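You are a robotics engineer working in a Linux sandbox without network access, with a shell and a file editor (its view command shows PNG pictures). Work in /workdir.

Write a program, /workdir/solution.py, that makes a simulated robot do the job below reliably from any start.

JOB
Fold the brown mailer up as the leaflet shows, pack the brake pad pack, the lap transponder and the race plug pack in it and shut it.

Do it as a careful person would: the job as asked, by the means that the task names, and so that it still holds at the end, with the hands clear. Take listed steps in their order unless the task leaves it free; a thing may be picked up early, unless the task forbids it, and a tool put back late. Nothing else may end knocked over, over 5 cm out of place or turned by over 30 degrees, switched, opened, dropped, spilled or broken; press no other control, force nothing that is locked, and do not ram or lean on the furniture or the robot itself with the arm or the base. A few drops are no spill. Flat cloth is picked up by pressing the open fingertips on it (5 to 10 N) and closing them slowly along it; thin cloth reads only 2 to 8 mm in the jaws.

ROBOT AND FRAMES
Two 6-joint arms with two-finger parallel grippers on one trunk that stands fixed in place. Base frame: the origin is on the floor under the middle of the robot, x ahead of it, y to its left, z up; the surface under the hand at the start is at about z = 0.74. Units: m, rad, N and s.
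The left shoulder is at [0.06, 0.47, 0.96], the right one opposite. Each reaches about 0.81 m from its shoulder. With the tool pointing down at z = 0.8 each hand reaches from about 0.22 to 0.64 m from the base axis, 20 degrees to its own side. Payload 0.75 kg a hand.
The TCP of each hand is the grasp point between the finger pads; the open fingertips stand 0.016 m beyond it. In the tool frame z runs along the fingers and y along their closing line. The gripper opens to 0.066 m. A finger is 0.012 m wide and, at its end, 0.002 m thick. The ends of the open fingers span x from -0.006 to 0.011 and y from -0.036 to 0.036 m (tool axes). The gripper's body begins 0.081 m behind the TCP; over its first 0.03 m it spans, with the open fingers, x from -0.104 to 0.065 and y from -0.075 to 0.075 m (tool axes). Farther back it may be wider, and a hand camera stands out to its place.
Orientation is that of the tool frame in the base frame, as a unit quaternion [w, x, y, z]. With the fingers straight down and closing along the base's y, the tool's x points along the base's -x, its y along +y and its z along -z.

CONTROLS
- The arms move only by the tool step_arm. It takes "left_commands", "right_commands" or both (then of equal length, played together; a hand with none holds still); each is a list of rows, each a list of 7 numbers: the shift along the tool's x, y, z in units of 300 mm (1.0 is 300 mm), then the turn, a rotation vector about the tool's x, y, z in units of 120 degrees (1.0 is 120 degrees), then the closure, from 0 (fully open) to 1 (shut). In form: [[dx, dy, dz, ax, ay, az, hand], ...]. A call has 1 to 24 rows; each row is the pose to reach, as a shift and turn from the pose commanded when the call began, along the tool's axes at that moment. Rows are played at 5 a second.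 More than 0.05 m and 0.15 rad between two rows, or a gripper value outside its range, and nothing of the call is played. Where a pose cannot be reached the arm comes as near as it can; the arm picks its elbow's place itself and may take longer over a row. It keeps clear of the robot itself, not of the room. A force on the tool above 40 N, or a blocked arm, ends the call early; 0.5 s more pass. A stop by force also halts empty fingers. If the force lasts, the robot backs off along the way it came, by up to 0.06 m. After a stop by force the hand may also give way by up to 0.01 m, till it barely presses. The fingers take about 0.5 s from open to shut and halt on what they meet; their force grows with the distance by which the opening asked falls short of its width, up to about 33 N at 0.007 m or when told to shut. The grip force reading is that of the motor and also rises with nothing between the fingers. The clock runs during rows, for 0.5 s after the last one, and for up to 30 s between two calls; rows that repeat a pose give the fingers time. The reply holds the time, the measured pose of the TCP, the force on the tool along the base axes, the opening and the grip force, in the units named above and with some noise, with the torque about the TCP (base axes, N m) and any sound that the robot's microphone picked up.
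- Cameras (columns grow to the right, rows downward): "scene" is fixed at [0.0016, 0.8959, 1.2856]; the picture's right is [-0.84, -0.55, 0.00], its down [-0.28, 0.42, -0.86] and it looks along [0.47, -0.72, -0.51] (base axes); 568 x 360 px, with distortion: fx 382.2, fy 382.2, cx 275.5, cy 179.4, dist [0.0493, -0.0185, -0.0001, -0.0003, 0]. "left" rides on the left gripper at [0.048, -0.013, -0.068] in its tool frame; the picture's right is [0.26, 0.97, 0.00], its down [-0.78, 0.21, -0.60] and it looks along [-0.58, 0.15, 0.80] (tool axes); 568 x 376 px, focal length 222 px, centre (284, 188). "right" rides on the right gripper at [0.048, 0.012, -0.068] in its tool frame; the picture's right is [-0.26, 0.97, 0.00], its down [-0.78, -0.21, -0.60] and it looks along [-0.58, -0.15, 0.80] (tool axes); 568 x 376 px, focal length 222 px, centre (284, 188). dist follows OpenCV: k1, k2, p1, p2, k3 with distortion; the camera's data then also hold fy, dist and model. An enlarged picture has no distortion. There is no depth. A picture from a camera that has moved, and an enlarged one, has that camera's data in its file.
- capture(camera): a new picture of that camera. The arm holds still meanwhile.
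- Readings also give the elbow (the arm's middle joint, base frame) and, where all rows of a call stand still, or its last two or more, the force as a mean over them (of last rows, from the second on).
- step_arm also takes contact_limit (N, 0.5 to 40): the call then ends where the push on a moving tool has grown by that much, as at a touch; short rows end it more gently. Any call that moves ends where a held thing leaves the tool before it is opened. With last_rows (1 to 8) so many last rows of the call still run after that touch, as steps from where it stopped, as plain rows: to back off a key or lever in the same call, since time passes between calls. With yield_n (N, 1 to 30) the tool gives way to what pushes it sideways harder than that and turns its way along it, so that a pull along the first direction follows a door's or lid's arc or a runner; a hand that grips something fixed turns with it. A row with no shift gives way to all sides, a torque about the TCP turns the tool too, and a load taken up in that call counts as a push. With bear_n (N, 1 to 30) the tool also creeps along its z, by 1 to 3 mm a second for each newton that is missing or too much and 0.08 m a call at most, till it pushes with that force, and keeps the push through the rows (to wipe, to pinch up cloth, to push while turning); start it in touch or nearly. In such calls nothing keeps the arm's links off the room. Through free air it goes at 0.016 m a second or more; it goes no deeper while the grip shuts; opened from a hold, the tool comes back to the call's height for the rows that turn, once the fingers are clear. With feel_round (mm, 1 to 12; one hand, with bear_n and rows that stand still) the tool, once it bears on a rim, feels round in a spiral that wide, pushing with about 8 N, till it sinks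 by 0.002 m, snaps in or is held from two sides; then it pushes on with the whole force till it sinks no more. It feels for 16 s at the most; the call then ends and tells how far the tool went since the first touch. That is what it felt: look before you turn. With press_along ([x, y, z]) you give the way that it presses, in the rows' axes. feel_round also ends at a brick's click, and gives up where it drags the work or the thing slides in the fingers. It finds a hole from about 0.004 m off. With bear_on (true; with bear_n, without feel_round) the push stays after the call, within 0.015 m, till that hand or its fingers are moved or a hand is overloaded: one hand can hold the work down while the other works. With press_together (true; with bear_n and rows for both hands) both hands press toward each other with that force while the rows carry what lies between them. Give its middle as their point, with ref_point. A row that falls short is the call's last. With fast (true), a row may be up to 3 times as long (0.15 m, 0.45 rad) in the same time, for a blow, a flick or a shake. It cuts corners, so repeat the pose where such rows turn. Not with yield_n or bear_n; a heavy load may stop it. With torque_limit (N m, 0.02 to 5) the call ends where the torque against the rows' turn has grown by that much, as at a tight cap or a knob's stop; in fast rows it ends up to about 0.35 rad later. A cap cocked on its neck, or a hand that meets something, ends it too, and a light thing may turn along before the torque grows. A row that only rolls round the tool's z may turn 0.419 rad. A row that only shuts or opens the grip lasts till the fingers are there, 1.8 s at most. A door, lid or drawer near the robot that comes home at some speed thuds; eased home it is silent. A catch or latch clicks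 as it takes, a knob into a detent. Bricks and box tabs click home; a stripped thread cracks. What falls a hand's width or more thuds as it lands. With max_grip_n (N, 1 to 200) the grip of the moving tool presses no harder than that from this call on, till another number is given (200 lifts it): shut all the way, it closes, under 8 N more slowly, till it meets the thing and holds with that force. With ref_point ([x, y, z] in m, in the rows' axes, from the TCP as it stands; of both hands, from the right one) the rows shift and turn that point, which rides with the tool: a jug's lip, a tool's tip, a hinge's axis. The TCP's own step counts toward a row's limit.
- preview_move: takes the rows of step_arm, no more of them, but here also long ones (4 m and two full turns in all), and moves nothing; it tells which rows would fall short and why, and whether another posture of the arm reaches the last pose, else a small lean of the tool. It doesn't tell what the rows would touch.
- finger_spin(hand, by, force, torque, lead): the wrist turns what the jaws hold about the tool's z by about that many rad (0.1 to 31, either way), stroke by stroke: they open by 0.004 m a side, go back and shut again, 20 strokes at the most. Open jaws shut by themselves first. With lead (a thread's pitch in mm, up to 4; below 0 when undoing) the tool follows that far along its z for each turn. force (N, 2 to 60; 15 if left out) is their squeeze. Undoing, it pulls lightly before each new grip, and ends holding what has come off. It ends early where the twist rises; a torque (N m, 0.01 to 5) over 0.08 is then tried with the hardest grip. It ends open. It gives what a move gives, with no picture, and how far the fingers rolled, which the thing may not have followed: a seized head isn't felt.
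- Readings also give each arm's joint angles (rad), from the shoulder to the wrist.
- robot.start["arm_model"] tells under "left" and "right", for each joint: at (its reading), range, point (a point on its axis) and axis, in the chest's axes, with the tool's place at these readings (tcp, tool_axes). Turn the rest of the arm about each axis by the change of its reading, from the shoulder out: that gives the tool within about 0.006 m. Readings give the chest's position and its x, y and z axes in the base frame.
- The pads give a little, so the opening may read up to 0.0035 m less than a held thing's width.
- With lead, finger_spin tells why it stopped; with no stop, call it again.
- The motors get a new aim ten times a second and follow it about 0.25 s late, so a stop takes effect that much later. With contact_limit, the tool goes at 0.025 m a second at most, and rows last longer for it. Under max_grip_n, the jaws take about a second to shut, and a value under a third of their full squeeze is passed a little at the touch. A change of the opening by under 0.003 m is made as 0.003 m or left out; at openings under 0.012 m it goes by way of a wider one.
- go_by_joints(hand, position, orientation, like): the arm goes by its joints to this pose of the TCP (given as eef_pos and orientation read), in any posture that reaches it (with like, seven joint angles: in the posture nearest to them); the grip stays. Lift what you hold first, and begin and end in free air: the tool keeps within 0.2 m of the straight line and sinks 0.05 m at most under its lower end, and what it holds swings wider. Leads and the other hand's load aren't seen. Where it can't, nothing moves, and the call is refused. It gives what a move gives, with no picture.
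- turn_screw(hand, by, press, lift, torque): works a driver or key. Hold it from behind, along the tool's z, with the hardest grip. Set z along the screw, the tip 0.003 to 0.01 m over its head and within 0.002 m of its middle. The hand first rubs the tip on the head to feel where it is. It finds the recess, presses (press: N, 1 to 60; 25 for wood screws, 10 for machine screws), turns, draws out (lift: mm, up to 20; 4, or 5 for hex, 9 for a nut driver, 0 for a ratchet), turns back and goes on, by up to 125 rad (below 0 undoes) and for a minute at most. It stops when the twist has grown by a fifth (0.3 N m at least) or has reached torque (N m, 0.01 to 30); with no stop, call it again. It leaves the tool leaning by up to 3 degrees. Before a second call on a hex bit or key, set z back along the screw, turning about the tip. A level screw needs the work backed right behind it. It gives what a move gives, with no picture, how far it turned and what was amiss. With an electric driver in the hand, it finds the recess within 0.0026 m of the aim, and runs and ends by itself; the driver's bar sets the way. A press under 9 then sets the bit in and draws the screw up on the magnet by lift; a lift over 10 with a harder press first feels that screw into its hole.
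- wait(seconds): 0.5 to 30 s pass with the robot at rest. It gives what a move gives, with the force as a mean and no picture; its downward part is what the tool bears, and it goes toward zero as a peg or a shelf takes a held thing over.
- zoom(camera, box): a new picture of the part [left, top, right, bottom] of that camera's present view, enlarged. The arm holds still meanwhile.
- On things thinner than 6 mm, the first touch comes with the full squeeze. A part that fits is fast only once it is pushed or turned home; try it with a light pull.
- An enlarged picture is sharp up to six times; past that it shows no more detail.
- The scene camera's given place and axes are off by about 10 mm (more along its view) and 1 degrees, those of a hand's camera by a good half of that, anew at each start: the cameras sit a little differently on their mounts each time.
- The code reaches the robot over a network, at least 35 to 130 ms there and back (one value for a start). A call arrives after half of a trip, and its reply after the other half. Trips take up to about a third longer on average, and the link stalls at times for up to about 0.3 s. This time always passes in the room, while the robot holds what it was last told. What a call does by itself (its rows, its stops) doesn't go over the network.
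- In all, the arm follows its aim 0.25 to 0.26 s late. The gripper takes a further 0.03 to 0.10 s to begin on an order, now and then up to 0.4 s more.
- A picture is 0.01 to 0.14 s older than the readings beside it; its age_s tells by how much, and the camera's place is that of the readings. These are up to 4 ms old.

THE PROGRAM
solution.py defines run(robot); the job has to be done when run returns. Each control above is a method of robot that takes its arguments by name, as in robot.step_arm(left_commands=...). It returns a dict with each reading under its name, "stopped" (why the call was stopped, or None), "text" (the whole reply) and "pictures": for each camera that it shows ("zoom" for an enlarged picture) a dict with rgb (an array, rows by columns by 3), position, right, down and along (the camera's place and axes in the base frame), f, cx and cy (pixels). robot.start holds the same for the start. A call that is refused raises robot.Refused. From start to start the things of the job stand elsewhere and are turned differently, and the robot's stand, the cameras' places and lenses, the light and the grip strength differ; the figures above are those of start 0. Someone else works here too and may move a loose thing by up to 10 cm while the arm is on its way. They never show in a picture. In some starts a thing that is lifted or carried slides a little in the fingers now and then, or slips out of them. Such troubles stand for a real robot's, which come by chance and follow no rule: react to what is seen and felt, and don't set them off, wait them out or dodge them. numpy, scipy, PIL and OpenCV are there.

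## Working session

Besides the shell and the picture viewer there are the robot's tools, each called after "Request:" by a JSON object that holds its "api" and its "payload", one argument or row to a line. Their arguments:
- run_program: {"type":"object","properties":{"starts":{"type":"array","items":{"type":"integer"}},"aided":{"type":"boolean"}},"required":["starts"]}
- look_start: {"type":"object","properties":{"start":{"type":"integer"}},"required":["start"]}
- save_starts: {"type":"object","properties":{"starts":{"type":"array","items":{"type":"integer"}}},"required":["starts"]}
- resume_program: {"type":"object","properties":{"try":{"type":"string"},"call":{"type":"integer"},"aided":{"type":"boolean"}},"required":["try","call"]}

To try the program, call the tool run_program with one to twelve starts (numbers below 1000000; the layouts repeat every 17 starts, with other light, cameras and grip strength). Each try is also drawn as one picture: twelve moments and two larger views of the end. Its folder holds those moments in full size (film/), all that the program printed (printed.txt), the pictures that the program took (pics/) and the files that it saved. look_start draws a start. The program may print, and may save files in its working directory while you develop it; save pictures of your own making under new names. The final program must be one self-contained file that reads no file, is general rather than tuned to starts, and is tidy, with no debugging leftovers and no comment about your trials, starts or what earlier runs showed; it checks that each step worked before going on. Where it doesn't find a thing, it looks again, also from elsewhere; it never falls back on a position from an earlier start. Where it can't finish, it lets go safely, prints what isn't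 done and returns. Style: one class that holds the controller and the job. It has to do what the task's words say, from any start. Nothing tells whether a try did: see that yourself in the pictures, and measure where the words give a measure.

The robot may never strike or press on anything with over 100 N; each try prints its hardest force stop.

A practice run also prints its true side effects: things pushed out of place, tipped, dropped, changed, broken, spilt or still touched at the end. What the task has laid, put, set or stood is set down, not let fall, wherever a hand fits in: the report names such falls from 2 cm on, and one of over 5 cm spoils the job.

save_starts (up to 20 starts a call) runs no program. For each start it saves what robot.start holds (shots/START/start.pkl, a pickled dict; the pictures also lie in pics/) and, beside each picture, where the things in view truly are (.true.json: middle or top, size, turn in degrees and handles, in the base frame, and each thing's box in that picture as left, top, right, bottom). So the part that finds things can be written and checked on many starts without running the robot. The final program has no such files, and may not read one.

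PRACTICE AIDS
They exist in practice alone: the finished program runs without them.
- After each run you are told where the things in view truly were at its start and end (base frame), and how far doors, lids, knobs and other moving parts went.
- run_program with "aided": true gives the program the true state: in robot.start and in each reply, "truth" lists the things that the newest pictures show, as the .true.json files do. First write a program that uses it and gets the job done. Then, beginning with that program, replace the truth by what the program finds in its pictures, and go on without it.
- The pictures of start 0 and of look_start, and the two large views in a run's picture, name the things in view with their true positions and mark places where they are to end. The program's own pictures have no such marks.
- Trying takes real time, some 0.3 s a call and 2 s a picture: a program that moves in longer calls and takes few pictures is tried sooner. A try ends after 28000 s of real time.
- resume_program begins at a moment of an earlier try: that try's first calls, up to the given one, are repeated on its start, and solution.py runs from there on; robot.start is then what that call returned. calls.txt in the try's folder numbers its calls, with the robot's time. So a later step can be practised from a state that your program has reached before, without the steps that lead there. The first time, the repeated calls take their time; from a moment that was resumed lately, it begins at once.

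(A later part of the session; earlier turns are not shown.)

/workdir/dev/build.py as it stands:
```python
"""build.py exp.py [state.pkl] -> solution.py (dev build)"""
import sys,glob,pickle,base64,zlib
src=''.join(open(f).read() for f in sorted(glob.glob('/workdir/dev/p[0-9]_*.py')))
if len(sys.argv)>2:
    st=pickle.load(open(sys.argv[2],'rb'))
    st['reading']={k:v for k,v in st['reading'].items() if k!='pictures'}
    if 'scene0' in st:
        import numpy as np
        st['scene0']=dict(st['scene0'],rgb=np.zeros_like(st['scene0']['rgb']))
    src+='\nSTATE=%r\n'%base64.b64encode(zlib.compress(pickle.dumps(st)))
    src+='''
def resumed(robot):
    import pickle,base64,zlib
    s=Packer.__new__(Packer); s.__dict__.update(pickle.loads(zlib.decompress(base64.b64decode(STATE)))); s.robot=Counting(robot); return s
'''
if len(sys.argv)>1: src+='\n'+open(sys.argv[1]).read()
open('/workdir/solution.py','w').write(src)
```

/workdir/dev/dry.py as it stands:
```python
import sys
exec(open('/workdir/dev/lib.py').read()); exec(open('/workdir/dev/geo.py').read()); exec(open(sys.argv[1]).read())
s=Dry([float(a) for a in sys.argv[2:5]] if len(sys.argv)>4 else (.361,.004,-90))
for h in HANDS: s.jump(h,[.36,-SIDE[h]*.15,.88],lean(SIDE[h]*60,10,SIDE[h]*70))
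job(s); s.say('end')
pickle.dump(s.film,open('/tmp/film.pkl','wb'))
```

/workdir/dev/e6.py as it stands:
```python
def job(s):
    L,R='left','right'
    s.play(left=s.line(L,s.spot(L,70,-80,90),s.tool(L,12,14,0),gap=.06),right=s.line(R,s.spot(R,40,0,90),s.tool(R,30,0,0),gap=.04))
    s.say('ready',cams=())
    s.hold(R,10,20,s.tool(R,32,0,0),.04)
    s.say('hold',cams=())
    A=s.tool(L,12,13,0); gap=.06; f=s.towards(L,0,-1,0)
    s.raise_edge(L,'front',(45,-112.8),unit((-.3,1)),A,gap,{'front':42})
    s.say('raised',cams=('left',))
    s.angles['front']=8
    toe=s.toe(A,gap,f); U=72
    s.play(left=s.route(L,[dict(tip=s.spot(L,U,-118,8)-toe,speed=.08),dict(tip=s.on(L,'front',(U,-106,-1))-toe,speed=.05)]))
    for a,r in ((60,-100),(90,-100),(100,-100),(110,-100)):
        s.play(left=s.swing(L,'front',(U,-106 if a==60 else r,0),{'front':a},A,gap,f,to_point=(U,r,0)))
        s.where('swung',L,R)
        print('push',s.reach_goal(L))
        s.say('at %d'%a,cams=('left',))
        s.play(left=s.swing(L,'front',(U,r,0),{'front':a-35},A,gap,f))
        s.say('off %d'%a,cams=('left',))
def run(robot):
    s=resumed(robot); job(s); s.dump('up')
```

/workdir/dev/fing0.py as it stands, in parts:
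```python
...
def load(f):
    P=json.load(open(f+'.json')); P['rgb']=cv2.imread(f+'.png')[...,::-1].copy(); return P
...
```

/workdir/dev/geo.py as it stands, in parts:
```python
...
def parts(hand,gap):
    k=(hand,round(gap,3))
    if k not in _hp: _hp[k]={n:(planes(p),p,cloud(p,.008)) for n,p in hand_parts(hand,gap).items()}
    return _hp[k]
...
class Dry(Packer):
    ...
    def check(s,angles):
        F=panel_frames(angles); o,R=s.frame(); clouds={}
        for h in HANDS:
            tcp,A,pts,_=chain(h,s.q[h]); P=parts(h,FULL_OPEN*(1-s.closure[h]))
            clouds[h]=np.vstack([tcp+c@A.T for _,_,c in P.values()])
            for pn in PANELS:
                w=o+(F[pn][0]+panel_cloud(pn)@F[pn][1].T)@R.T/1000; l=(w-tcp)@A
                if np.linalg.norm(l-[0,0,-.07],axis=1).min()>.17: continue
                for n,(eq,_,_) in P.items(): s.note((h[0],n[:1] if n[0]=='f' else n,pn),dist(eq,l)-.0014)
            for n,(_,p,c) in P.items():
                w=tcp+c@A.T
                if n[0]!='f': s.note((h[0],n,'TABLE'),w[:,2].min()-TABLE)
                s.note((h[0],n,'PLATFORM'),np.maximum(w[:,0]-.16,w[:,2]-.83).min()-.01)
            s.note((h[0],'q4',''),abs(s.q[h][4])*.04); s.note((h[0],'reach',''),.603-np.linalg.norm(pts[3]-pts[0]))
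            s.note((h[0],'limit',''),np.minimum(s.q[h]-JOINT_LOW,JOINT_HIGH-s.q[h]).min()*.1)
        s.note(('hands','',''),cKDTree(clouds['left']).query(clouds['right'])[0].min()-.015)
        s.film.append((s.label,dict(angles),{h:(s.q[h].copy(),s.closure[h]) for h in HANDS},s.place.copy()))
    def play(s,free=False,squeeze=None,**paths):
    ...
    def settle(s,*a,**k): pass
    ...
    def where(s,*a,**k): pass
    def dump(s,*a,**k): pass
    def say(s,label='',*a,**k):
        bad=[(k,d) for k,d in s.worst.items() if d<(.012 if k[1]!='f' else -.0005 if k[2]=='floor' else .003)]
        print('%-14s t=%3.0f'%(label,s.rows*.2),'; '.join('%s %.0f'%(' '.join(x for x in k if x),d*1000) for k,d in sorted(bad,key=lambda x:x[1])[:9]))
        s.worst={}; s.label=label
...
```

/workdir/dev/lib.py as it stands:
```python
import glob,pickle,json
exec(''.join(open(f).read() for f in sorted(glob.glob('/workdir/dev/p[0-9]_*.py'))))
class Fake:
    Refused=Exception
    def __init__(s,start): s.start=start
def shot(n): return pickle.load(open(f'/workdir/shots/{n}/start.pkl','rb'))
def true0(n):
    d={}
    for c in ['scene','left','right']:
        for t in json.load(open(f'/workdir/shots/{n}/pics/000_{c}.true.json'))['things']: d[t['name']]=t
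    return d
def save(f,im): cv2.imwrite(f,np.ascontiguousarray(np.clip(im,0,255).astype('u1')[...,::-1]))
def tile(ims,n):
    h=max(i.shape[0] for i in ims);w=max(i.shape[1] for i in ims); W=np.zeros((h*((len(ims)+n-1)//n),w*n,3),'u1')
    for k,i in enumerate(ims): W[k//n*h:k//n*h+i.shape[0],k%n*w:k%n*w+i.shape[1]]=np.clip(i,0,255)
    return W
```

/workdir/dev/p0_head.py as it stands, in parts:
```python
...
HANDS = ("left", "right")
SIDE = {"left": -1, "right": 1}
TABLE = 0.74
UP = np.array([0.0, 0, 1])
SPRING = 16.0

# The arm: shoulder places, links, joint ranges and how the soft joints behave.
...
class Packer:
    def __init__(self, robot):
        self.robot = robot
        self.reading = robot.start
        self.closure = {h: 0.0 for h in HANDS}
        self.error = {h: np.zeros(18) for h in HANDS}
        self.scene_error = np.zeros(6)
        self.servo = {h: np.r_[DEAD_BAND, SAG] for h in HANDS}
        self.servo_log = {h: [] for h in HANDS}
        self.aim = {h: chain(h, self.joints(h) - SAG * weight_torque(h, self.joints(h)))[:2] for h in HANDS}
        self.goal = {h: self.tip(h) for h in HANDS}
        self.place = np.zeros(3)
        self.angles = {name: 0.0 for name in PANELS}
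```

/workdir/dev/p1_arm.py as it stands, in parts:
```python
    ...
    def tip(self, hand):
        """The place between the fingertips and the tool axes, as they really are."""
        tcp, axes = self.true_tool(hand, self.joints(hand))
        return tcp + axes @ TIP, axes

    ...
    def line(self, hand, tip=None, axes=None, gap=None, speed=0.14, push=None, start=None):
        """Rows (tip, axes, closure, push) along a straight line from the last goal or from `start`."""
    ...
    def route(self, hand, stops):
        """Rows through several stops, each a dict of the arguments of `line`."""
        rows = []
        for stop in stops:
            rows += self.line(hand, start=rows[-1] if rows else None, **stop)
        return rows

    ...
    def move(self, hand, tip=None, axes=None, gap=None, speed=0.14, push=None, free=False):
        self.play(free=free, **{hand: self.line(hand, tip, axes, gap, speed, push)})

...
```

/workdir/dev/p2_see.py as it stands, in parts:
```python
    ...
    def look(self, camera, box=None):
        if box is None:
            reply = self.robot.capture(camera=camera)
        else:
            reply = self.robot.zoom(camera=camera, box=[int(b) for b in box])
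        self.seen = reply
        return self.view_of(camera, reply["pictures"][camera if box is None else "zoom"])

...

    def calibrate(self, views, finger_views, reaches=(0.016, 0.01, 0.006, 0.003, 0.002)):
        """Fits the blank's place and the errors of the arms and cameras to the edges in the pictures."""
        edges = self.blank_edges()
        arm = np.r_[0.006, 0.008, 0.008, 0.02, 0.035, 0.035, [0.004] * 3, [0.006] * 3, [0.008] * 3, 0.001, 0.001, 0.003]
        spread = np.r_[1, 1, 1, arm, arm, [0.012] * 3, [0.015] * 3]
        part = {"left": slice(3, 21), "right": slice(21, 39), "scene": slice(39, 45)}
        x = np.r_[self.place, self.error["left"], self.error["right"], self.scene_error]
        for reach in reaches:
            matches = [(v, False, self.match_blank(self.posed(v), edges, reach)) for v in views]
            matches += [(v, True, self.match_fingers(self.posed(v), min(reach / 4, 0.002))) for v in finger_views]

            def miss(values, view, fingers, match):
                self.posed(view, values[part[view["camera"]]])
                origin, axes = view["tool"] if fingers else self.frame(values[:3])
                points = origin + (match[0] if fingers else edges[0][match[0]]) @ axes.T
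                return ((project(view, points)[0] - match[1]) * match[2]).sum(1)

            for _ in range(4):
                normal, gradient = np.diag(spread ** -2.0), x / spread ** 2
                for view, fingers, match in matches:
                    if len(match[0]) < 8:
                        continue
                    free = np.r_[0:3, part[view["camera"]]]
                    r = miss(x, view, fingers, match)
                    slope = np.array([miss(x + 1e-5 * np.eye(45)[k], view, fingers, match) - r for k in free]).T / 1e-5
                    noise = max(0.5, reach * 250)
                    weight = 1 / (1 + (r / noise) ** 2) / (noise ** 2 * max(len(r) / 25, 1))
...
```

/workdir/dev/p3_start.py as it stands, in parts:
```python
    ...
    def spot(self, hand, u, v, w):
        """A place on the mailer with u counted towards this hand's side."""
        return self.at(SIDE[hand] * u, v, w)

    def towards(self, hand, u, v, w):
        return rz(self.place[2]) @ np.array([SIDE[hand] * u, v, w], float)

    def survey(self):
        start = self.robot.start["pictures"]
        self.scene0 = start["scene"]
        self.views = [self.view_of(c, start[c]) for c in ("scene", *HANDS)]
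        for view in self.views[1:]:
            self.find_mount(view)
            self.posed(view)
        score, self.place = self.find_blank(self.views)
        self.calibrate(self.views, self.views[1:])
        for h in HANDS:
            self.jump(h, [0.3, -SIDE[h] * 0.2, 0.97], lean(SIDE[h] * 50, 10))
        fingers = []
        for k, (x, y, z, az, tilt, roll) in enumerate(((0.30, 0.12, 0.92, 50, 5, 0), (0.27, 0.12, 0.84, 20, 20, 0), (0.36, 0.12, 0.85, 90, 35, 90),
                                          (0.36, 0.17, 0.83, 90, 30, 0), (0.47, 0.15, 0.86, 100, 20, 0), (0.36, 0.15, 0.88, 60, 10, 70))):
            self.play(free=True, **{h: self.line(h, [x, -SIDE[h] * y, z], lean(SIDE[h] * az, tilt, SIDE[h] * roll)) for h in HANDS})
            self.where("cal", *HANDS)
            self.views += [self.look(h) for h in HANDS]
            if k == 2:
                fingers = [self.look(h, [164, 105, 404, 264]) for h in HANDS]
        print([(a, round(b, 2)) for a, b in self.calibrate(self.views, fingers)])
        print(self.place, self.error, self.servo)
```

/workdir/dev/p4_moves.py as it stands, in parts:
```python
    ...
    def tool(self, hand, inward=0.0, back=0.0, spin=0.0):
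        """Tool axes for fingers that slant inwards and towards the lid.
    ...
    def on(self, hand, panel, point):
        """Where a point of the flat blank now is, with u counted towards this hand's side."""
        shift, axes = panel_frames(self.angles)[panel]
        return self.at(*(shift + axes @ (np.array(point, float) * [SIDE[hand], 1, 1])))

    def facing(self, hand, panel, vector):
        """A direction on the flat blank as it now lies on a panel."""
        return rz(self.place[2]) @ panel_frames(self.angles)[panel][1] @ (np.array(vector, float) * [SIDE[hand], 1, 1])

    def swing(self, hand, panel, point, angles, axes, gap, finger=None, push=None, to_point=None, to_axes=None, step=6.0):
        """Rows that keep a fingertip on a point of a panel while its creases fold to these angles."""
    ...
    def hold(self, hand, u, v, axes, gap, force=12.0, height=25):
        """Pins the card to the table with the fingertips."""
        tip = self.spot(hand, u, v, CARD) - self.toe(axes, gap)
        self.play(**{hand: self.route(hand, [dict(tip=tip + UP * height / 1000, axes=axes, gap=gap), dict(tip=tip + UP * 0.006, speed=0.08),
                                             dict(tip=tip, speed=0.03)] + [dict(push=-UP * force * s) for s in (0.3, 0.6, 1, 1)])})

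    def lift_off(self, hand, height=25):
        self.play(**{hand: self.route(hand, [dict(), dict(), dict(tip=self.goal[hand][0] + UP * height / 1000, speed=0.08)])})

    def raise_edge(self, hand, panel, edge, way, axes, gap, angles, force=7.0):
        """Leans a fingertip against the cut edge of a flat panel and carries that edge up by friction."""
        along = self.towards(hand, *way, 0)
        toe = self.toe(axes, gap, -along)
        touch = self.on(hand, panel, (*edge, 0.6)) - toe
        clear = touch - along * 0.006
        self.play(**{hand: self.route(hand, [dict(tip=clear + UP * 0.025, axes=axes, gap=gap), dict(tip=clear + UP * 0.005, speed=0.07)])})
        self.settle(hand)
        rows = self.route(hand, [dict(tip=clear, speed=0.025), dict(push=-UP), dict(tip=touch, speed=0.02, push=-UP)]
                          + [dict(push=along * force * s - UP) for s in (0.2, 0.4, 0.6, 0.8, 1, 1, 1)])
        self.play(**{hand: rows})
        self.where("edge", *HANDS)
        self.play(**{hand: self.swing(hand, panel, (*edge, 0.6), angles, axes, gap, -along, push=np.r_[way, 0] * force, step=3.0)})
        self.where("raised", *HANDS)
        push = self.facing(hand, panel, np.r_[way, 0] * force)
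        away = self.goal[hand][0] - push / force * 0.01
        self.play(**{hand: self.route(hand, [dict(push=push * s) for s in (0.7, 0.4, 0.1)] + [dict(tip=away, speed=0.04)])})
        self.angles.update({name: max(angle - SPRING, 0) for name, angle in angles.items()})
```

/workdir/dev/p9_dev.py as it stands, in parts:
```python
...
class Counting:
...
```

Request:
{"api": "resume_program", "payload": {
  "try": "007_start5",
  "call": 23,
  "aided": true
}}

```text
start 5: the program ran to its end; ended at 62 s after 26 calls; force stops 0; side effects: none; picture: runs/013_start5/film.png
truly, at the start (base frame, m): brown mailer middle [0.361, 0.004, 0.741], turned -90.0 degrees; brake pad pack middle [0.498, 0.306, 0.748], turned 74.0 degrees; brown mailer inside top [0.365, 0.004, 0.743], turned -90.0 degrees; lap transponder middle [0.56, -0.348, 0.749], turned 84.0 degrees; race plug pack middle [0.412, -0.36, 0.751], turned 53.0 degrees; brown mailer left outer wall middle [0.362, 0.122, 0.741], turned to -0.0 degrees (shut 90.0, open 0.0); brown mailer left front ear middle [0.28, 0.113, 0.741], turned to -0.0 degrees (shut 90.0, open 0.0); brown mailer front wall middle [0.278, 0.005, 0.741], turned to 0.0 degrees (shut 90.0, open 0.0); brown mailer left wall top middle [0.363, 0.155, 0.741], turned to 0.0 degrees (shut 90.0, open 0.0); brown mailer left back ear middle [0.444, 0.112, 0.741], turned to 0.0 degrees (shut 90.0, open 0.0); brown mailer back wall middle [0.445, 0.003, 0.741], turned to -0.0 degrees (shut 90.0, open 0.0); brown mailer left inner wall middle [0.363, 0.187, 0.741], turned to 0.0 degrees (shut 90.0, open 0.0); brown mailer right outer wall middle [0.361, -0.114, 0.741], turned to -0.0 degrees (shut 90.0, open 0.0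); brown mailer right front ear middle [0.279, -0.104, 0.741], turned to -0.0 degrees (shut 90.0, open 0.0); brown mailer left lid wing middle [0.528, 0.101, 0.741], turned to 0.0 degrees (shut 90.0, open 0.0); brown mailer lid middle [0.527, 0.003, 0.741], turned to -0.0 degrees (shut 90.0, open 0.0)
truly, at the end (base frame, m): brown mailer middle [0.361, 0.005, 0.742], turned -91.0 degrees; brake pad pack middle [0.498, 0.306, 0.748], turned 74.0 degrees; brown mailer inside top [0.365, 0.005, 0.743], turned -91.0 degrees; lap transponder middle [0.56, -0.348, 0.749], turned 84.0 degrees; race plug pack middle [0.412, -0.36, 0.751], turned 53.0 degrees; brown mailer left wall top middle [0.363, 0.156, 0.742], turned to -0.0 degrees (shut 90.0, open 0.0); brown mailer left outer wall middle [0.363, 0.123, 0.742], turned to 0.0 degrees (shut 90.0, open 0.0); brown mailer left front ear middle [0.28, 0.115, 0.742], turned to 0.0 degrees (shut 90.0, open 0.0); brown mailer back wall middle [0.445, 0.004, 0.742], turned to -0.0 degrees (shut 90.0, open 0.0); brown mailer left inner wall middle [0.363, 0.188, 0.742], turned to -0.0 degrees (shut 90.0, open 0.0); brown mailer right outer wall middle [0.36, -0.113, 0.742], turned to 0.0 degrees (shut 90.0, open 0.0); brown mailer front wall middle [0.278, 0.006, 0.742], turned to 0.0 degrees (shut 90.0, open 0.0); brown mailer right back ear middle [0.442, -0.105, 0.742], turned to 0.0 degrees (shut 90.0, open 0.0); brown mailer left back ear middle [0.445, 0.113, 0.742], turned to 0.0 degrees (shut 90.0, open 0.0); brown mailer right wall top middle [0.36, -0.146, 0.742], turned to -0.0 degrees (shut 90.0, open 0.0); brown mailer right front ear middle [0.278, -0.103, 0.742], turned to 0.0 degrees (shut 90.0, open 0.0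)
truly, parts that move: brown mailer left outer wall turns from 90 (shut) to 0 (open) degrees: -0 at the start, -0 to -0 on the way, 0 at the end; brown mailer left front ear turns from 90 (shut) to 0 (open) degrees: -0 at the start, -0 to -0 on the way, 0 at the end; brown mailer front wall turns from 90 (shut) to 0 (open) degrees: 0 at the start, 0 to 0 on the way, 0 at the end; brown mailer left wall top turns from 90 (shut) to 0 (open) degrees: 0 at the start, 0 to 0 on the way, -0 at the end; brown mailer left back ear turns from 90 (shut) to 0 (open) degrees: 0 at the start, 0 to 0 on the way, 0 at the end; brown mailer back wall turns from 90 (shut) to 0 (open) degrees: -0 at the start, -0 to -0 on the way, -0 at the end; brown mailer left inner wall turns from 90 (shut) to 0 (open) degrees: 0 at the start, 0 to 0 on the way, -0 at the end; brown mailer right outer wall turns from 90 (shut) to 0 (open) degrees: -0 at the start, -0 to -0 on the way, 0 at the end
a left hand would fall short: row 13, 14, 15, 16, 17, 18, 19, 20, 21, 22, 23, 24 (row 13: the arm would meet the robot's body; short by 0.004 m and 0.0 rad; no cl
b left hand would fall short: row 21, 22, 23, 24 (row 21: the arm would meet the robot's body; short by 0.007 m and 0.0 rad; no clear posture reaches the last pos
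TROUBLE time: 32.2 | left hand out of reach, approached as far as the arm can: row 7 (row 7: the arm can't take that pose from this posture; short by 0.018 m and 0.087 rad)
c left hand would fall short: row 8, 9, 10, 11, 12, 13, 14, 15, 16, 17, 18, 19, 20, 21, 22, 23, 24 (row 8: the arm would meet the robot's body; short by 0.004 m a
TROUBLE time: 33.8 | left hand out of reach, approached as far as the arm can: row 2 (row 2: the arm can't take that pose from this posture; short by 0.006 m and 0.035 rad)
d left hand would fall short: row 10, 11, 12, 13, 14, 15, 16, 17, 18, 19, 20, 21, 22, 23, 24 (row 10: the arm would meet the robot's body; short by 0.004 m and 0.
TROUBLE time: 34.6 | left hand out of reach, approached as far as the arm can: row 1 (row 1: the arm can't take that pose from this posture; short by 0.014 m and 0.087 rad)
e left hand would fall short: row 10, 11, 12, 13, 14, 15, 16, 17, 18, 19, 20, 21, 22, 23, 24 (row 10: the arm would meet the robot's body; short by 0.003 m and 0.
f every row is in reach
g left hand would fall short: row 19, 20, 21, 22, 23, 24 (row 19: the arm would meet the robot's body; short by 0.004 m and 0.0 rad; no clear posture reaches the 
h every row is in reach
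i every row is in reach
j left hand would fall short: row 17, 18, 19, 20, 21, 22, 23, 24 (row 17: the arm would meet the other arm; short by 0.005 m and 0.0 rad; no clear posture reaches
k every row is in reach
```

```bash
cd /workdir && cat > /tmp/t.py <<'E'
exec(open('/workdir/dev/lib.py').read()); exec(open('/workdir/dev/geo.py').read())
for lab,tcp,A,gap,(rt,RA),rc in pickle.load(open('/workdir/runs/013_start5/h.pkl','rb')):
    P=parts('left',gap)
    if lab<'h':
        d={n:(tcp+c@A.T) for n,(_,_,c) in P.items()}
        print(lab,{n:(w[w[:,0].argmin()][[0,2]]*1000).round() .tolist() for n,w in d.items() if w[:,0].min()<.21})
    else:
        Q=parts('right',.066*(1-rc)); r=[]
        for n,(_,_,c) in P.items():
            for m,(_,_,e) in Q.items(): r.append((round(cKDTree(tcp+c@A.T).query(rt+e@RA.T)[0].min()*1000),n,m))
        print(lab,sorted(r)[:3])
E
python3 /tmp/t.py; cut -c1-330 runs/013_start5/printed.txt | grep TROU
```

```text
a {'f-': [194.0, 825.0], 'f-c': [184.0, 849.0], 'rail': [167.0, 869.0], 'wrist': [182.0, 991.0]}
b {'f-': [170.0, 838.0], 'f-c': [166.0, 861.0], 'rail': [153.0, 885.0], 'house': [206.0, 916.0], 'cam': [204.0, 865.0], 'wrist': [194.0, 1001.0]}
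c {'f-': [204.0, 804.0], 'f-c': [190.0, 825.0], 'rail': [170.0, 842.0], 'house': [199.0, 908.0], 'wrist': [167.0, 958.0]}
d {'f-': [194.0, 811.0], 'f-c': [180.0, 833.0], 'rail': [160.0, 850.0], 'house': [189.0, 914.0], 'wrist': [159.0, 967.0]}
e {'f-': [193.0, 811.0], 'f-c': [180.0, 833.0], 'rail': [160.0, 850.0], 'house': [191.0, 914.0], 'wrist': [160.0, 968.0]}
f {'f-': [185.0, 846.0], 'f-c': [184.0, 870.0], 'f+': [187.0, 851.0], 'f+c': [186.0, 875.0], 'rail': [179.0, 893.0], 'house': [100.0, 909.0], 'wrist': [168.0, 1011.0]}
g {'f-': [156.0, 843.0], 'f-c': [143.0, 863.0], 'rail': [124.0, 881.0], 'house': [163.0, 928.0], 'cam': [179.0, 879.0], 'wrist': [123.0, 1005.0]}
h [(5, 'rail', 'house'), (16, 'f+c', 'house'), (23, 'f+', 'house')]
i [(2, 'house', 'house'), (21, 'f-', 'f+'), (23, 'f+', 'f-')]
j [(1, 'rail', 'house'), (1, 'wrist', 'house'), (8, 'house', 'house')]
k [(0, 'rail', 'house'), (1, 'house', 'rail'), (9, 'f+c', 'house')]
TROUBLE time: 32.2 | left hand out of reach, approached as far as the arm can: row 7 (row 7: the arm can't take that pose from this posture; short by 0.018 m and 0.087 rad)
TROUBLE time: 33.8 | left hand out of reach, approached as far as the arm can: row 2 (row 2: the arm can't take that pose from this posture; short by 0.006 m and 0.035 rad)
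TROUBLE time: 34.6 | left hand out of reach, approached as far as the arm can: row 1 (row 1: the arm can't take that pose from this posture; short by 0.014 m and 0.087 rad)
```

```bash
cd /workdir
sed -i 's/np.maximum(w\[:,0\]-.16,w\[:,2\]-.83).min()-.01/np.maximum(w[:,0]-.185,w[:,2]-.845).min()/' dev/geo.py
python3 - <<'E'
e=open('/workdir/dev/e6.py').read()
e=e.replace("def run(robot):\n    s=resumed(robot); job(s)","""def run(robot):
    s=resumed(robot); L,R='left','right'
    s.play(left=s.line(L,s.spot(L,150,0,100),s.tool(L,12,0,0),gap=.06))
    s.hold(R,0,0,s.tool(R,10,0,0),.06,force=6)
    t0=s.tip(R)[0]
    s.move(R,s.goal[R][0]+[.03,-.004,0],speed=.03,push=np.array([2.5,0,-6])); s.where('drag',R)
    s.move(R,push=np.array([0,0,-6]));s.where('drag',R)
    s.place[:2]+=(s.tip(R)[0]-t0)[:2]; s.goal[R]=(s.tip(R)[0],s.goal[R][1])
    s.lift_off(R); s.say('dragged',cams=('right',)); s.dump('moved')
    job(s)""")
open('/workdir/dev/e6.py','w').write(e)
E
python3 dev/dry.py dev/e6.py .39 0 -90; python3 dev/build.py dev/e6.py runs/007_start5/cal.pkl
```

```text
ready          t=  4 
hold           t=  7 
raised         t= 16 l f front -1; hands 1
push None
at 60          t= 20 l f front -4; hands 12
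off 60         t= 21 l f front -4
push None
at 90          t= 24 l f front -4; hands 8; r rail front 10
off 90         t= 26 l f front -4; hands 11; r rail front 11
push None
at 100         t= 28 l f front -3; hands 0; r rail front 10
off 100        t= 30 l f front -2; hands 5; r rail front 10
push None
at 110         t= 32 hands -7; l f front -0; r f front 1; r rail front 10
off 110        t= 33 hands -3; l f front 0; r rail front 10
end            t= 33 
```

Request:
{"api": "resume_program", "payload": {
  "try": "007_start5",
  "call": 23,
  "aided": true
}}

```text
start 5: the program ran to its end; ended at 76 s after 39 calls; force stops 0; side effects: post box is still touched; picture: runs/014_start5/film.png
truly, at the start (base frame, m): brown mailer middle [0.361, 0.004, 0.741], turned -90.0 degrees; brake pad pack middle [0.498, 0.306, 0.748], turned 74.0 degrees; brown mailer inside top [0.365, 0.004, 0.743], turned -90.0 degrees; lap transponder middle [0.56, -0.348, 0.749], turned 84.0 degrees; race plug pack middle [0.412, -0.36, 0.751], turned 53.0 degrees; brown mailer left outer wall middle [0.362, 0.122, 0.741], turned to -0.0 degrees (shut 90.0, open 0.0); brown mailer left front ear middle [0.28, 0.113, 0.741], turned to -0.0 degrees (shut 90.0, open 0.0); brown mailer front wall middle [0.278, 0.005, 0.741], turned to 0.0 degrees (shut 90.0, open 0.0); brown mailer left wall top middle [0.363, 0.155, 0.741], turned to 0.0 degrees (shut 90.0, open 0.0); brown mailer left back ear middle [0.444, 0.112, 0.741], turned to 0.0 degrees (shut 90.0, open 0.0); brown mailer back wall middle [0.445, 0.003, 0.741], turned to -0.0 degrees (shut 90.0, open 0.0); brown mailer left inner wall middle [0.363, 0.187, 0.741], turned to 0.0 degrees (shut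 90.0, open 0.0); brown mailer right outer wall middle [0.361, -0.114, 0.741], turned to -0.0 degrees (shut 90.0, open 0.0); brown mailer right front ear middle [0.279, -0.104, 0.741], turned to -0.0 degrees (shut 90.0, open 0.0); brown mailer left lid wing middle [0.528, 0.101, 0.741], turned to 0.0 degrees (shut 90.0, open 0.0); brown mailer lid middle [0.527, 0.003, 0.741], turned to -0.0 degrees (shut 90.0, open 0.0)
truly, at the end (base frame, m): brown mailer middle [0.391, -0.001, 0.741], turned -89.0 degrees; brake pad pack middle [0.498, 0.306, 0.748], turned 74.0 degrees; brown mailer inside top [0.395, -0.001, 0.743], turned -89.0 degrees; lap transponder middle [0.56, -0.348, 0.749], turned 84.0 degrees; race plug pack middle [0.412, -0.36, 0.751], turned 53.0 degrees; brown mailer back wall middle [0.475, 0.001, 0.742], turned to 0.0 degrees (shut 90.0, open 0.0); brown mailer left outer wall middle [0.39, 0.117, 0.742], turned to 0.0 degrees (shut 90.0, open 0.0); brown mailer left front ear middle [0.308, 0.107, 0.742], turned to 0.0 degrees (shut 90.0, open 0.0); brown mailer front wall middle [0.308, -0.002, 0.741], turned to 0.0 degrees (shut 90.0, open 0.0); brown mailer right outer wall middle [0.393, -0.119, 0.742], turned to 0.0 degrees (shut 90.0, open 0.0); brown mailer right back ear middle [0.475, -0.108, 0.742], turned to 0.0 degrees (shut 90.0, open 0.0); brown mailer left wall top middle [0.389, 0.15, 0.742], turned to -0.0 degrees (shut 90.0, open 0.0); brown mailer left back ear middle [0.472, 0.109, 0.742], turned to 0.0 degrees (shut 90.0, open 0.0); brown mailer right wall top middle [0.393, -0.151, 0.742], turned to -0.0 degrees (shut 90.0, open 0.0); brown mailer lid middle [0.557, 0.002, 0.742], turned to -0.0 degrees (shut 90.0, open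 0.0); brown mailer left inner wall middle [0.389, 0.183, 0.742], turned to -0.0 degrees (shut 90.0, open 0.0)
truly, parts that move: brown mailer left outer wall turns from 90 (shut) to 0 (open) degrees: -0 at the start, -0 to -0 on the way, 0 at the end; brown mailer left front ear turns from 90 (shut) to 0 (open) degrees: -0 at the start, -0 to -0 on the way, 0 at the end; brown mailer front wall turns from 90 (shut) to 0 (open) degrees: 0 at the start, 0 to 0 on the way, 0 at the end; brown mailer left wall top turns from 90 (shut) to 0 (open) degrees: 0 at the start, 0 to 0 on the way, -0 at the end; brown mailer left back ear turns from 90 (shut) to 0 (open) degrees: 0 at the start, 0 to 0 on the way, 0 at the end; brown mailer back wall turns from 90 (shut) to 0 (open) degrees: -0 at the start, -0 to -0 on the way, 0 at the end; brown mailer left inner wall turns from 90 (shut) to 0 (open) degrees: 0 at the start, 0 to 0 on the way, -0 at the end; brown mailer right outer wall turns from 90 (shut) to 0 (open) degrees: -0 at the start, -0 to -0 on the way, 0 at the end
   drag r [ 3.1 38.2  3.6]/[ 4.1  8.2 -0.1] g60.5 F[ 11. -11.   9.]
   drag r [ 4.6 35.2  3.6]/[ 5.5  5.2 -0.1] g59.8 F[-14.  12.   1.]
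[dragged t=34]  | M [ -2. -10.   1.] 1.1 t0 | l [-155.7  -35.3  100.9]/[1.7 1.5 0.9] r [-2.3 -0.6 27.1]/[ 0.6  0.9 -1.5]
DUMP moved t 34.0 calls 6
[ready t=36]  | l [-67.1 -81.   90.3]/[ 2.9 -1.   0.3] r [40.2  2.3 89.8]/[ 0.2  2.3 -0.2]
[hold t=38]  | l [-67.1 -80.2  89.7]/[ 2.9 -0.2 -0.3] r [ 5.7 21.   5.5]/[-0.1  1.   0. ]
   edge l [-49.7 -50.7  13.8]/[-9.6 33.1  5.4] g59.8 F[-6. -3.  3.] r [ 5.9 21.2  5.5]/[0.2 1.2 0. ] g39.8 F[ 2. -3. 18.]
   raised l [-49.  -47.1  47.1]/[-8.9 22.1 -0.7] g59.8 F[ 1.  1. -7.] r [ 6.  21.2  5.5]/[0.3 1.2 0. ] g40.1 F[ 1. -2. 17.]
[raised t=51]  | M [ -1. -10.   1.] 1.1 t0 | l [-42.4 -76.3  53.8]/[ 0.6  0.1 -0.5] r [ 6.  21.2  5.5]/[0.3 1.2 0. ]
   swung l [-66.  -48.4  48.2]/[ 1.2  0.9 -0. ] g59.8 F[-8. -6.  1.] r [ 6.  21.2  5.5]/[0.3 1.2 0. ] g40.1 F[ 2. -3. 17.]
push [-0.9248  1.1122  1.7403]
[at 60 t=59]  | M [ -1. -10.   1.] 1.1 t0 | l [-67.6 -49.9  47.8]/[-0.5 -0.6 -0.4] r [ 6.  21.2  5.5]/[0.3 1.2 0. ]
[off 60 t=61]  | M [ -1. -10.   1.] 1.1 t0 | l [-66.4 -66.8  26.1]/[ 0.7  0.5 -1.2] r [ 6.  21.2  5.5]/[0.3 1.2 0. ]
   swung l [-66.2 -26.5  55.9]/[0.9 0.  0.8] g59.8 F[-8. -5.  2.] r [ 6.  21.2  5.5]/[0.3 1.2 0. ] g40.1 F[ 1. -1. 16.]
push [0. 0. 0.]
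[at 90 t=64]  | M [ -1. -10.   1.] 1.1 t0 | l [-66.2 -26.5  55.9]/[0.9 0.  0.8] r [ 6.  21.2  5.5]/[0.3 1.2 0. ]
[off 90 t=66]  | M [ -1. -10.   1.] 1.1 t0 | l [-65.8 -51.6  46. ]/[1.3 1.  0.1] r [ 6.  21.2  5.5]/[0.3 1.2 0. ]
   swung l [-66.4 -17.4  56. ]/[0.7 1.1 1.4] g59.8 F[-9. -6.  1.] r [ 6.  21.2  5.5]/[0.3 1.2 0. ] g40.1 F[ 1. -3. 18.]
push [-0.1076  0.0688 -0.6317]
[at 100 t=69]  | M [ -1. -10.   1.] 1.1 t0 | l [-67.  -18.3  55.1]/[0.1 0.3 0.5] r [ 6.  21.2  5.5]/[0.3 1.2 0. ]
[off 100 t=71]  | M [ -1. -10.   1.] 1.1 t0 | l [-66.1 -44.9  50.3]/[1.  0.8 0.1] r [ 6.  21.2  5.5]/[0.3 1.2 0. ]
   swung l [-66.   -9.4  53.5]/[1.1 1.3 0.7] g59.8 F[-8. -7.  1.] r [ 6.  21.2  5.5]/[0.3 1.2 0. ] g40.1 F[ 1. -3. 17.]
push [-0.6092  0.7007  0.3455]
[at 110 t=74]  | M [ -1. -10.   1.] 1.1 t0 | l [-67.8 -10.7  52.4]/[-0.7  0.1 -0.3] r [ 6.  21.2  5.5]/[0.3 1.2 0. ]
[off 110 t=76]  | M [ -1. -10.   1.] 1.1 t0 | l [-66.  -37.9  53.1]/[ 1.1  0.4 -0. ] r [ 6.  21.2  5.5]/[0.2 1.2 0.1]
DUMP up t 75.9 calls 39
```

```bash
cd /workdir && python3 - <<'E'
p=open('dev/p2_see.py').read()
p=p.replace('''        arm = np.r_[0.006, 0.008, 0.008, 0.02, 0.035, 0.035, [0.004] * 3, [0.006] * 3, [0.008] * 3, 0.001, 0.001, 0.003]
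        spread = np.r_[1, 1, 1, arm, arm, [0.012] * 3, [0.015] * 3]
''','''        mean, information = self.belief
''')
p=p.replace("normal, gradient = np.diag(spread ** -2.0), x / spread ** 2","normal, gradient = information.copy(), information @ (x - mean)")
p=p.replace("def calibrate(self, views, finger_views, reaches=(0.016, 0.01, 0.006, 0.003, 0.002)):","def calibrate(self, views, finger_views=(), reaches=(0.016, 0.01, 0.006, 0.003, 0.002), keep=False):")
p=p.replace('''        self.goal = {h: self.tip(h) for h in HANDS}
        return [(len''','''        if keep:
            information = np.eye(45)
            information[3:, 3:] = normal[3:, 3:] - normal[3:, :3] @ np.linalg.solve(normal[:3, :3], normal[:3, 3:])
            self.belief = x, information
        self.goal = {h: self.tip(h) for h in HANDS}
        return [(len''')
open('dev/p2_see.py','w').write(p)
h=open('dev/p0_head.py').read()
h=h.replace('''        self.servo = {h''','''        arm = np.r_[0.006, 0.008, 0.008, 0.02, 0.035, 0.035, [0.004] * 3, [0.006] * 3, [0.008] * 3, 0.001, 0.001, 0.003]
        self.belief = np.zeros(45), np.diag(np.r_[1, 1, 1, arm, arm, [0.012] * 3, [0.015] * 3] ** -2.0)
        self.servo = {h''')
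open('dev/p0_head.py','w').write(h)
p=open('dev/p3_start.py').read()
p=p.replace("self.calibrate(self.views, fingers)])","self.calibrate(self.views, fingers, keep=True)])").replace("        print(self.place, self.error, self.servo)\n","").replace('            self.where("cal", *HANDS)\n','')
open('dev/p3_start.py','w').write(p)
e=open('/workdir/dev/e6.py').read()
e=e[:e.index('def run')]+'''def run(robot):
    s=Packer(Counting(robot)); L,R='left','right'; s.survey()
    s.play(left=s.line(L,s.spot(L,150,0,100),s.tool(L,12,0,0),gap=.06))
    s.hold(R,0,0,s.tool(R,10,0,0),.06,force=6)
    s.move(R,s.goal[R][0]+[.028,-.002,0],speed=.03,push=np.array([2,0,-6]))
    s.place[:2]+=[.028,-.002]; s.goal[R]=(s.tip(R)[0],s.goal[R][1])
    s.lift_off(R)
    s.play(**{h:s.line(h,s.spot(h,130,-20,110),s.tool(h,10,0,0),gap=.066) for h in HANDS})
    print(s.calibrate([s.look(h) for h in HANDS]))
    s.say('dragged',cams=('right',)); s.dump('moved')
    job(s); s.dump('up')
'''
open('/workdir/dev/e6.py','w').write(e)
E
python3 dev/build.py dev/e6.py
```

```text
(no output)
```

Request:
{"api": "run_program", "payload": {
  "starts": [5],
  "aided": true
}}

```text
start 5: the program ran to its end; ended at 77 s after 62 calls; force stops 0; side effects: post box is still touched; picture: runs/015_start5/film.png
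truly, at the start (base frame, m): brown mailer middle [0.361, 0.004, 0.741], turned -90.0 degrees; brake pad pack middle [0.498, 0.306, 0.748], turned 74.0 degrees; brown mailer inside top [0.365, 0.004, 0.743], turned -90.0 degrees; lap transponder middle [0.56, -0.348, 0.749], turned 84.0 degrees; race plug pack middle [0.412, -0.36, 0.751], turned 53.0 degrees; brown mailer left outer wall middle [0.362, 0.122, 0.741], turned to -0.0 degrees (shut 90.0, open 0.0); brown mailer left front ear middle [0.28, 0.113, 0.741], turned to -0.0 degrees (shut 90.0, open 0.0); brown mailer front wall middle [0.278, 0.005, 0.741], turned to 0.0 degrees (shut 90.0, open 0.0); brown mailer left wall top middle [0.363, 0.155, 0.741], turned to 0.0 degrees (shut 90.0, open 0.0); brown mailer left back ear middle [0.444, 0.112, 0.741], turned to 0.0 degrees (shut 90.0, open 0.0); brown mailer back wall middle [0.445, 0.003, 0.741], turned to -0.0 degrees (shut 90.0, open 0.0); brown mailer left inner wall middle [0.363, 0.187, 0.741], turned to 0.0 degrees (shut 90.0, open 0.0); brown mailer right outer wall middle [0.361, -0.114, 0.741], turned to -0.0 degrees (shut 90.0, open 0.0); brown mailer right front ear middle [0.279, -0.104, 0.741], turned to -0.0 degrees (shut 90.0, open 0.0); brown mailer left lid wing middle [0.528, 0.101, 0.741], turned to 0.0 degrees (shut 90.0, open 0.0); brown mailer lid middle [0.527, 0.003, 0.741], turned to -0.0 degrees (shut 90.0, open 0.0)
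truly, at the end (base frame, m): brown mailer middle [0.401, -0.001, 0.741], turned -95.0 degrees; brake pad pack middle [0.498, 0.306, 0.748], turned 74.0 degrees; brown mailer inside top [0.405, -0.001, 0.743], turned -95.0 degrees; lap transponder middle [0.56, -0.348, 0.749], turned 84.0 degrees; race plug pack middle [0.412, -0.36, 0.751], turned 53.0 degrees; brown mailer back wall middle [0.484, -0.008, 0.742], turned to 0.0 degrees (shut 90.0, open 0.0); brown mailer left front ear middle [0.328, 0.114, 0.742], turned to 0.0 degrees (shut 90.0, open 0.0); brown mailer front wall middle [0.318, 0.006, 0.741], turned to 0.0 degrees (shut 90.0, open 0.0); brown mailer left outer wall middle [0.411, 0.116, 0.742], turned to 0.0 degrees (shut 90.0, open 0.0); brown mailer right outer wall middle [0.39, -0.119, 0.742], turned to 0.1 degrees (shut 90.0, open 0.0); brown mailer right back ear middle [0.473, -0.117, 0.742], turned to 0.0 degrees (shut 90.0, open 0.0); brown mailer left wall top middle [0.414, 0.149, 0.742], turned to -0.0 degrees (shut 90.0, open 0.0); brown mailer left back ear middle [0.492, 0.1, 0.742], turned to 0.0 degrees (shut 90.0, open 0.0); brown mailer right front ear middle [0.309, -0.102, 0.742], turned to 0.0 degrees (shut 90.0, open 0.0); brown mailer right wall top middle [0.387, -0.151, 0.742], turned to -0.0 degrees (shut 90.0, open 0.0); brown mailer left inner wall middle [0.417, 0.181, 0.742], turned to -0.0 degrees (shut 90.0, open 0.0)
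truly, parts that move: brown mailer left outer wall turns from 90 (shut) to 0 (open) degrees: -0 at the start, -0 to -0 on the way, 0 at the end; brown mailer left front ear turns from 90 (shut) to 0 (open) degrees: -0 at the start, -0 to -0 on the way, 0 at the end; brown mailer front wall turns from 90 (shut) to 0 (open) degrees: 0 at the start, 0 to 0.1 on the way, 0 at the end; brown mailer left wall top turns from 90 (shut) to 0 (open) degrees: 0 at the start, 0 to 0 on the way, -0 at the end; brown mailer left back ear turns from 90 (shut) to 0 (open) degrees: 0 at the start, 0 to 0 on the way, 0 at the end; brown mailer back wall turns from 90 (shut) to 0 (open) degrees: -0 at the start, -0 to -0 on the way, 0 at the end; brown mailer left inner wall turns from 90 (shut) to 0 (open) degrees: 0 at the start, 0 to 0 on the way, -0 at the end; brown mailer right outer wall turns from 90 (shut) to 0 (open) degrees: -0 at the start, -0 to 0.1 on the way, 0.1 at the end
[(323, 0.11), (207, 0.16), (189, 0.2), (222, 0.11), (223, 0.11), (243, 0.15), (215, 0.16), (186, 0.13), (187, 0.16), (234, 0.12), (212, 0.17), (222, 0.18), (214, 0.13), (152, 0.23), (136, 0.3), (56, 0.1), (52, 0.16)]
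[(240, 0.12304318643449373), (231, 0.2102673027503939)]
[dragged t=36]  | M [ 2. -3.  2.] -0.7 t0 | l [-128.   -19.1  109.8]/[0. 0. 0.] r [132.1 -22.2 108.7]/[0. 0. 0.]
DUMP moved t 35.8 calls 30
[ready t=38]  | l [-68.7 -80.5  90. ]/[ 1.3 -0.5  0. ] r [42.4  1.2 91. ]/[2.4 1.2 1. ]
[hold t=40]  | l [-68.8 -80.   89.8]/[ 1.2 -0.  -0.2] r [ 5.5 20.6  5.4]/[-0.3  0.6 -0. ]
   edge l [-41.5 -67.9  10.7]/[-1.4 15.9  2.3] g60.9 F[-5. -8.  4.] r [10.5 26.6  5.6]/[4.7 6.6 0.1] g39.8 F[ 2. -2. 18.]
   raised l [-49.1 -47.3  46.9]/[-9.  21.9 -0.9] g59.8 F[ 2.  0. -7.] r [10.5 26.6  5.6]/[4.8 6.6 0.1] g39.8 F[ 3. -1. 18.]
[raised t=53]  | M [6. 8. 1.] -5.7 t0 | l [-43.9 -75.3  53.4]/[-0.9  1.1 -0.9] r [10.5 26.6  5.6]/[4.8 6.6 0.1]
   swung l [-65.6 -48.4  49.3]/[1.5 0.9 1.1] g59.8 F[ 1.  1. -7.] r [10.5 26.6  5.6]/[4.8 6.6 0.1] g39.8 F[ 2. -2. 18.]
push [-0.4066  0.601   0.0118]
[at 60 t=58]  | M [6. 8. 1.] -5.7 t0 | l [-66.9 -48.2  48. ]/[ 0.2  1.1 -0.2] r [10.5 26.6  5.6]/[4.8 6.6 0.1]
[off 60 t=60]  | M [6. 8. 1.] -5.7 t0 | l [-67.7 -66.7  27.2]/[-0.6  0.6 -0.1] r [10.5 26.6  5.6]/[4.8 6.6 0.1]
   swung l [-65.6 -26.   55.8]/[1.6 0.5 0.7] g59.8 F[-8. -6.  2.] r [10.5 26.6  5.6]/[4.8 6.6 0.1] g39.8 F[ 2. -2. 18.]
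push [-0.4616  0.7023  0.3017]
[at 90 t=64]  | M [6. 8. 1.] -5.7 t0 | l [-67.6 -26.2  54.3]/[-0.5  0.3 -0.7] r [10.5 26.6  5.6]/[4.8 6.6 0.1]
[off 90 t=65]  | M [6. 8. 1.] -5.7 t0 | l [-66.6 -51.9  46.8]/[0.5 0.7 0.8] r [10.5 26.6  5.6]/[4.8 6.6 0.1]
   swung l [-65.9 -18.   54.5]/[ 1.2  0.5 -0.1] g59.8 F[-8. -6.  2.] r [10.5 26.6  5.6]/[4.7 6.6 0.1] g39.8 F[ 2. -2. 18.]
push [-1.3005  1.7332  1.5501]
[at 100 t=70]  | M [6. 8. 1.] -5.7 t0 | l [-67.9 -19.   54. ]/[-0.8 -0.5 -0.6] r [10.5 26.6  5.6]/[4.7 6.6 0.1]
[off 100 t=72]  | M [6. 8. 1.] -5.7 t0 | l [-66.7 -44.9  50.8]/[0.4 0.9 0.6] r [10.5 26.6  5.6]/[4.7 6.6 0.1]
   swung l [-66.5  -9.2  53.6]/[0.6 1.5 0.9] g59.8 F[-8. -6.  2.] r [10.5 26.6  5.6]/[4.7 6.6 0.1] g39.8 F[ 2. -1. 16.]
push [-0.4625  0.4438  0.0477]
[at 110 t=75]  | M [6. 8. 1.] -5.7 t0 | l [-67.2 -10.9  52.6]/[-0.1 -0.2 -0.1] r [10.5 26.6  5.6]/[4.7 6.6 0.1]
[off 110 t=77]  | M [6. 8. 1.] -5.7 t0 | l [-66.  -37.2  53.4]/[1.1 1.1 0.3] r [10.5 26.6  5.6]/[4.7 6.6 0.1]
DUMP up t 76.8 calls 62
```

```bash
cd /workdir && python3 - <<'E'
p=open('dev/p4_moves.py').read()
p=p[:p.index('    def raise_edge')]+'''    def braced(self, hand, rows, force=HOLD):
        """Runs the rows of one hand while the other pins the card and takes up their push."""
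        other = OTHER[hand]
        brace = [(*self.goal[other], self.closure[other], -UP * force - (0 if r[3] is None else r[3] * [1, 1, 0])) for r in rows]
        self.play(**{hand: rows, other: brace})

    def raise_edge(self, hand, panel, edge, way, axes, gap, angles, force=4.0):
        """Leans a fingertip against the cut edge of a flat panel and carries that edge up by friction."""
        along = self.towards(hand, *way, 0)
        toe = self.toe(axes, gap, -along)
        touch = self.on(hand, panel, (*edge, 0.3)) - toe
        clear = touch - along * 0.006
        self.play(**{hand: self.route(hand, [dict(tip=clear + UP * 0.025, axes=axes, gap=gap), dict(tip=clear + UP * 0.005, speed=0.07)])})
        self.settle(hand)
        self.play(**{hand: self.route(hand, [dict(tip=clear, speed=0.025), dict(push=-2 * UP), dict(tip=touch, speed=0.015, push=-2 * UP)])})
        self.where("slid", *HANDS)
        self.braced(hand, self.route(hand, [dict(push=along * force * s - 2 * UP) for s in (0.25, 0.5, 0.75, 1, 1)]))
        self.where("edge", *HANDS)
        shift = (self.tip(hand)[0] - touch) * [1, 1, 0]
        rows = self.swing(hand, panel, (*edge, 0.3), angles, axes, gap, -along, push=np.r_[way, 0] * force, step=3.0)
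        rows = [(r[0] + shift, *r[1:]) for r in rows]
        for k in range(0, len(rows), 5):
            self.braced(hand, rows[k:k + 5])
            self.where("raised", *HANDS); self.say("", cams=(hand,))
        push = self.facing(hand, panel, np.r_[way, 0] * force)
        away = self.goal[hand][0] - push / force * 0.01
        self.braced(hand, self.route(hand, [dict(push=push * s) for s in (0.6, 0.2)] + [dict(tip=away, speed=0.04)]))
        self.angles.update({name: max(angle - SPRING, 0) for name, angle in angles.items()})
'''
open('dev/p4_moves.py','w').write(p)
h=open('dev/p0_head.py').read()
h=h.replace('SPRING = 16.0','SPRING = 16.0\nHOLD = 10.0').replace('TABLE = 0.74','OTHER = {"left": "right", "right": "left"}\nTABLE = 0.74')
open('dev/p0_head.py','w').write(h)
e=open('/workdir/dev/e6.py').read()
e=e[:e.index('def run')]+'''def run(robot):
    s=resumed(robot); job(s); s.dump('up')
'''
e=e.replace("s.hold(R,10,20,s.tool(R,32,0,0),.04)","s.hold(R,10,18,s.tool(R,32,0,0),.055,force=10)")
open('/workdir/dev/e6.py','w').write(e)
E
python3 dev/build.py dev/e6.py runs/015_start5/moved.pkl; sed -n 28,33p runs/015_start5/calls.txt
```

```text
28 35.8 s capture
29 35.9 s capture
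30 36.2 s capture
31 37.6 s step_arm
32 40.4 s step_arm
33 42.0 s step_arm
```

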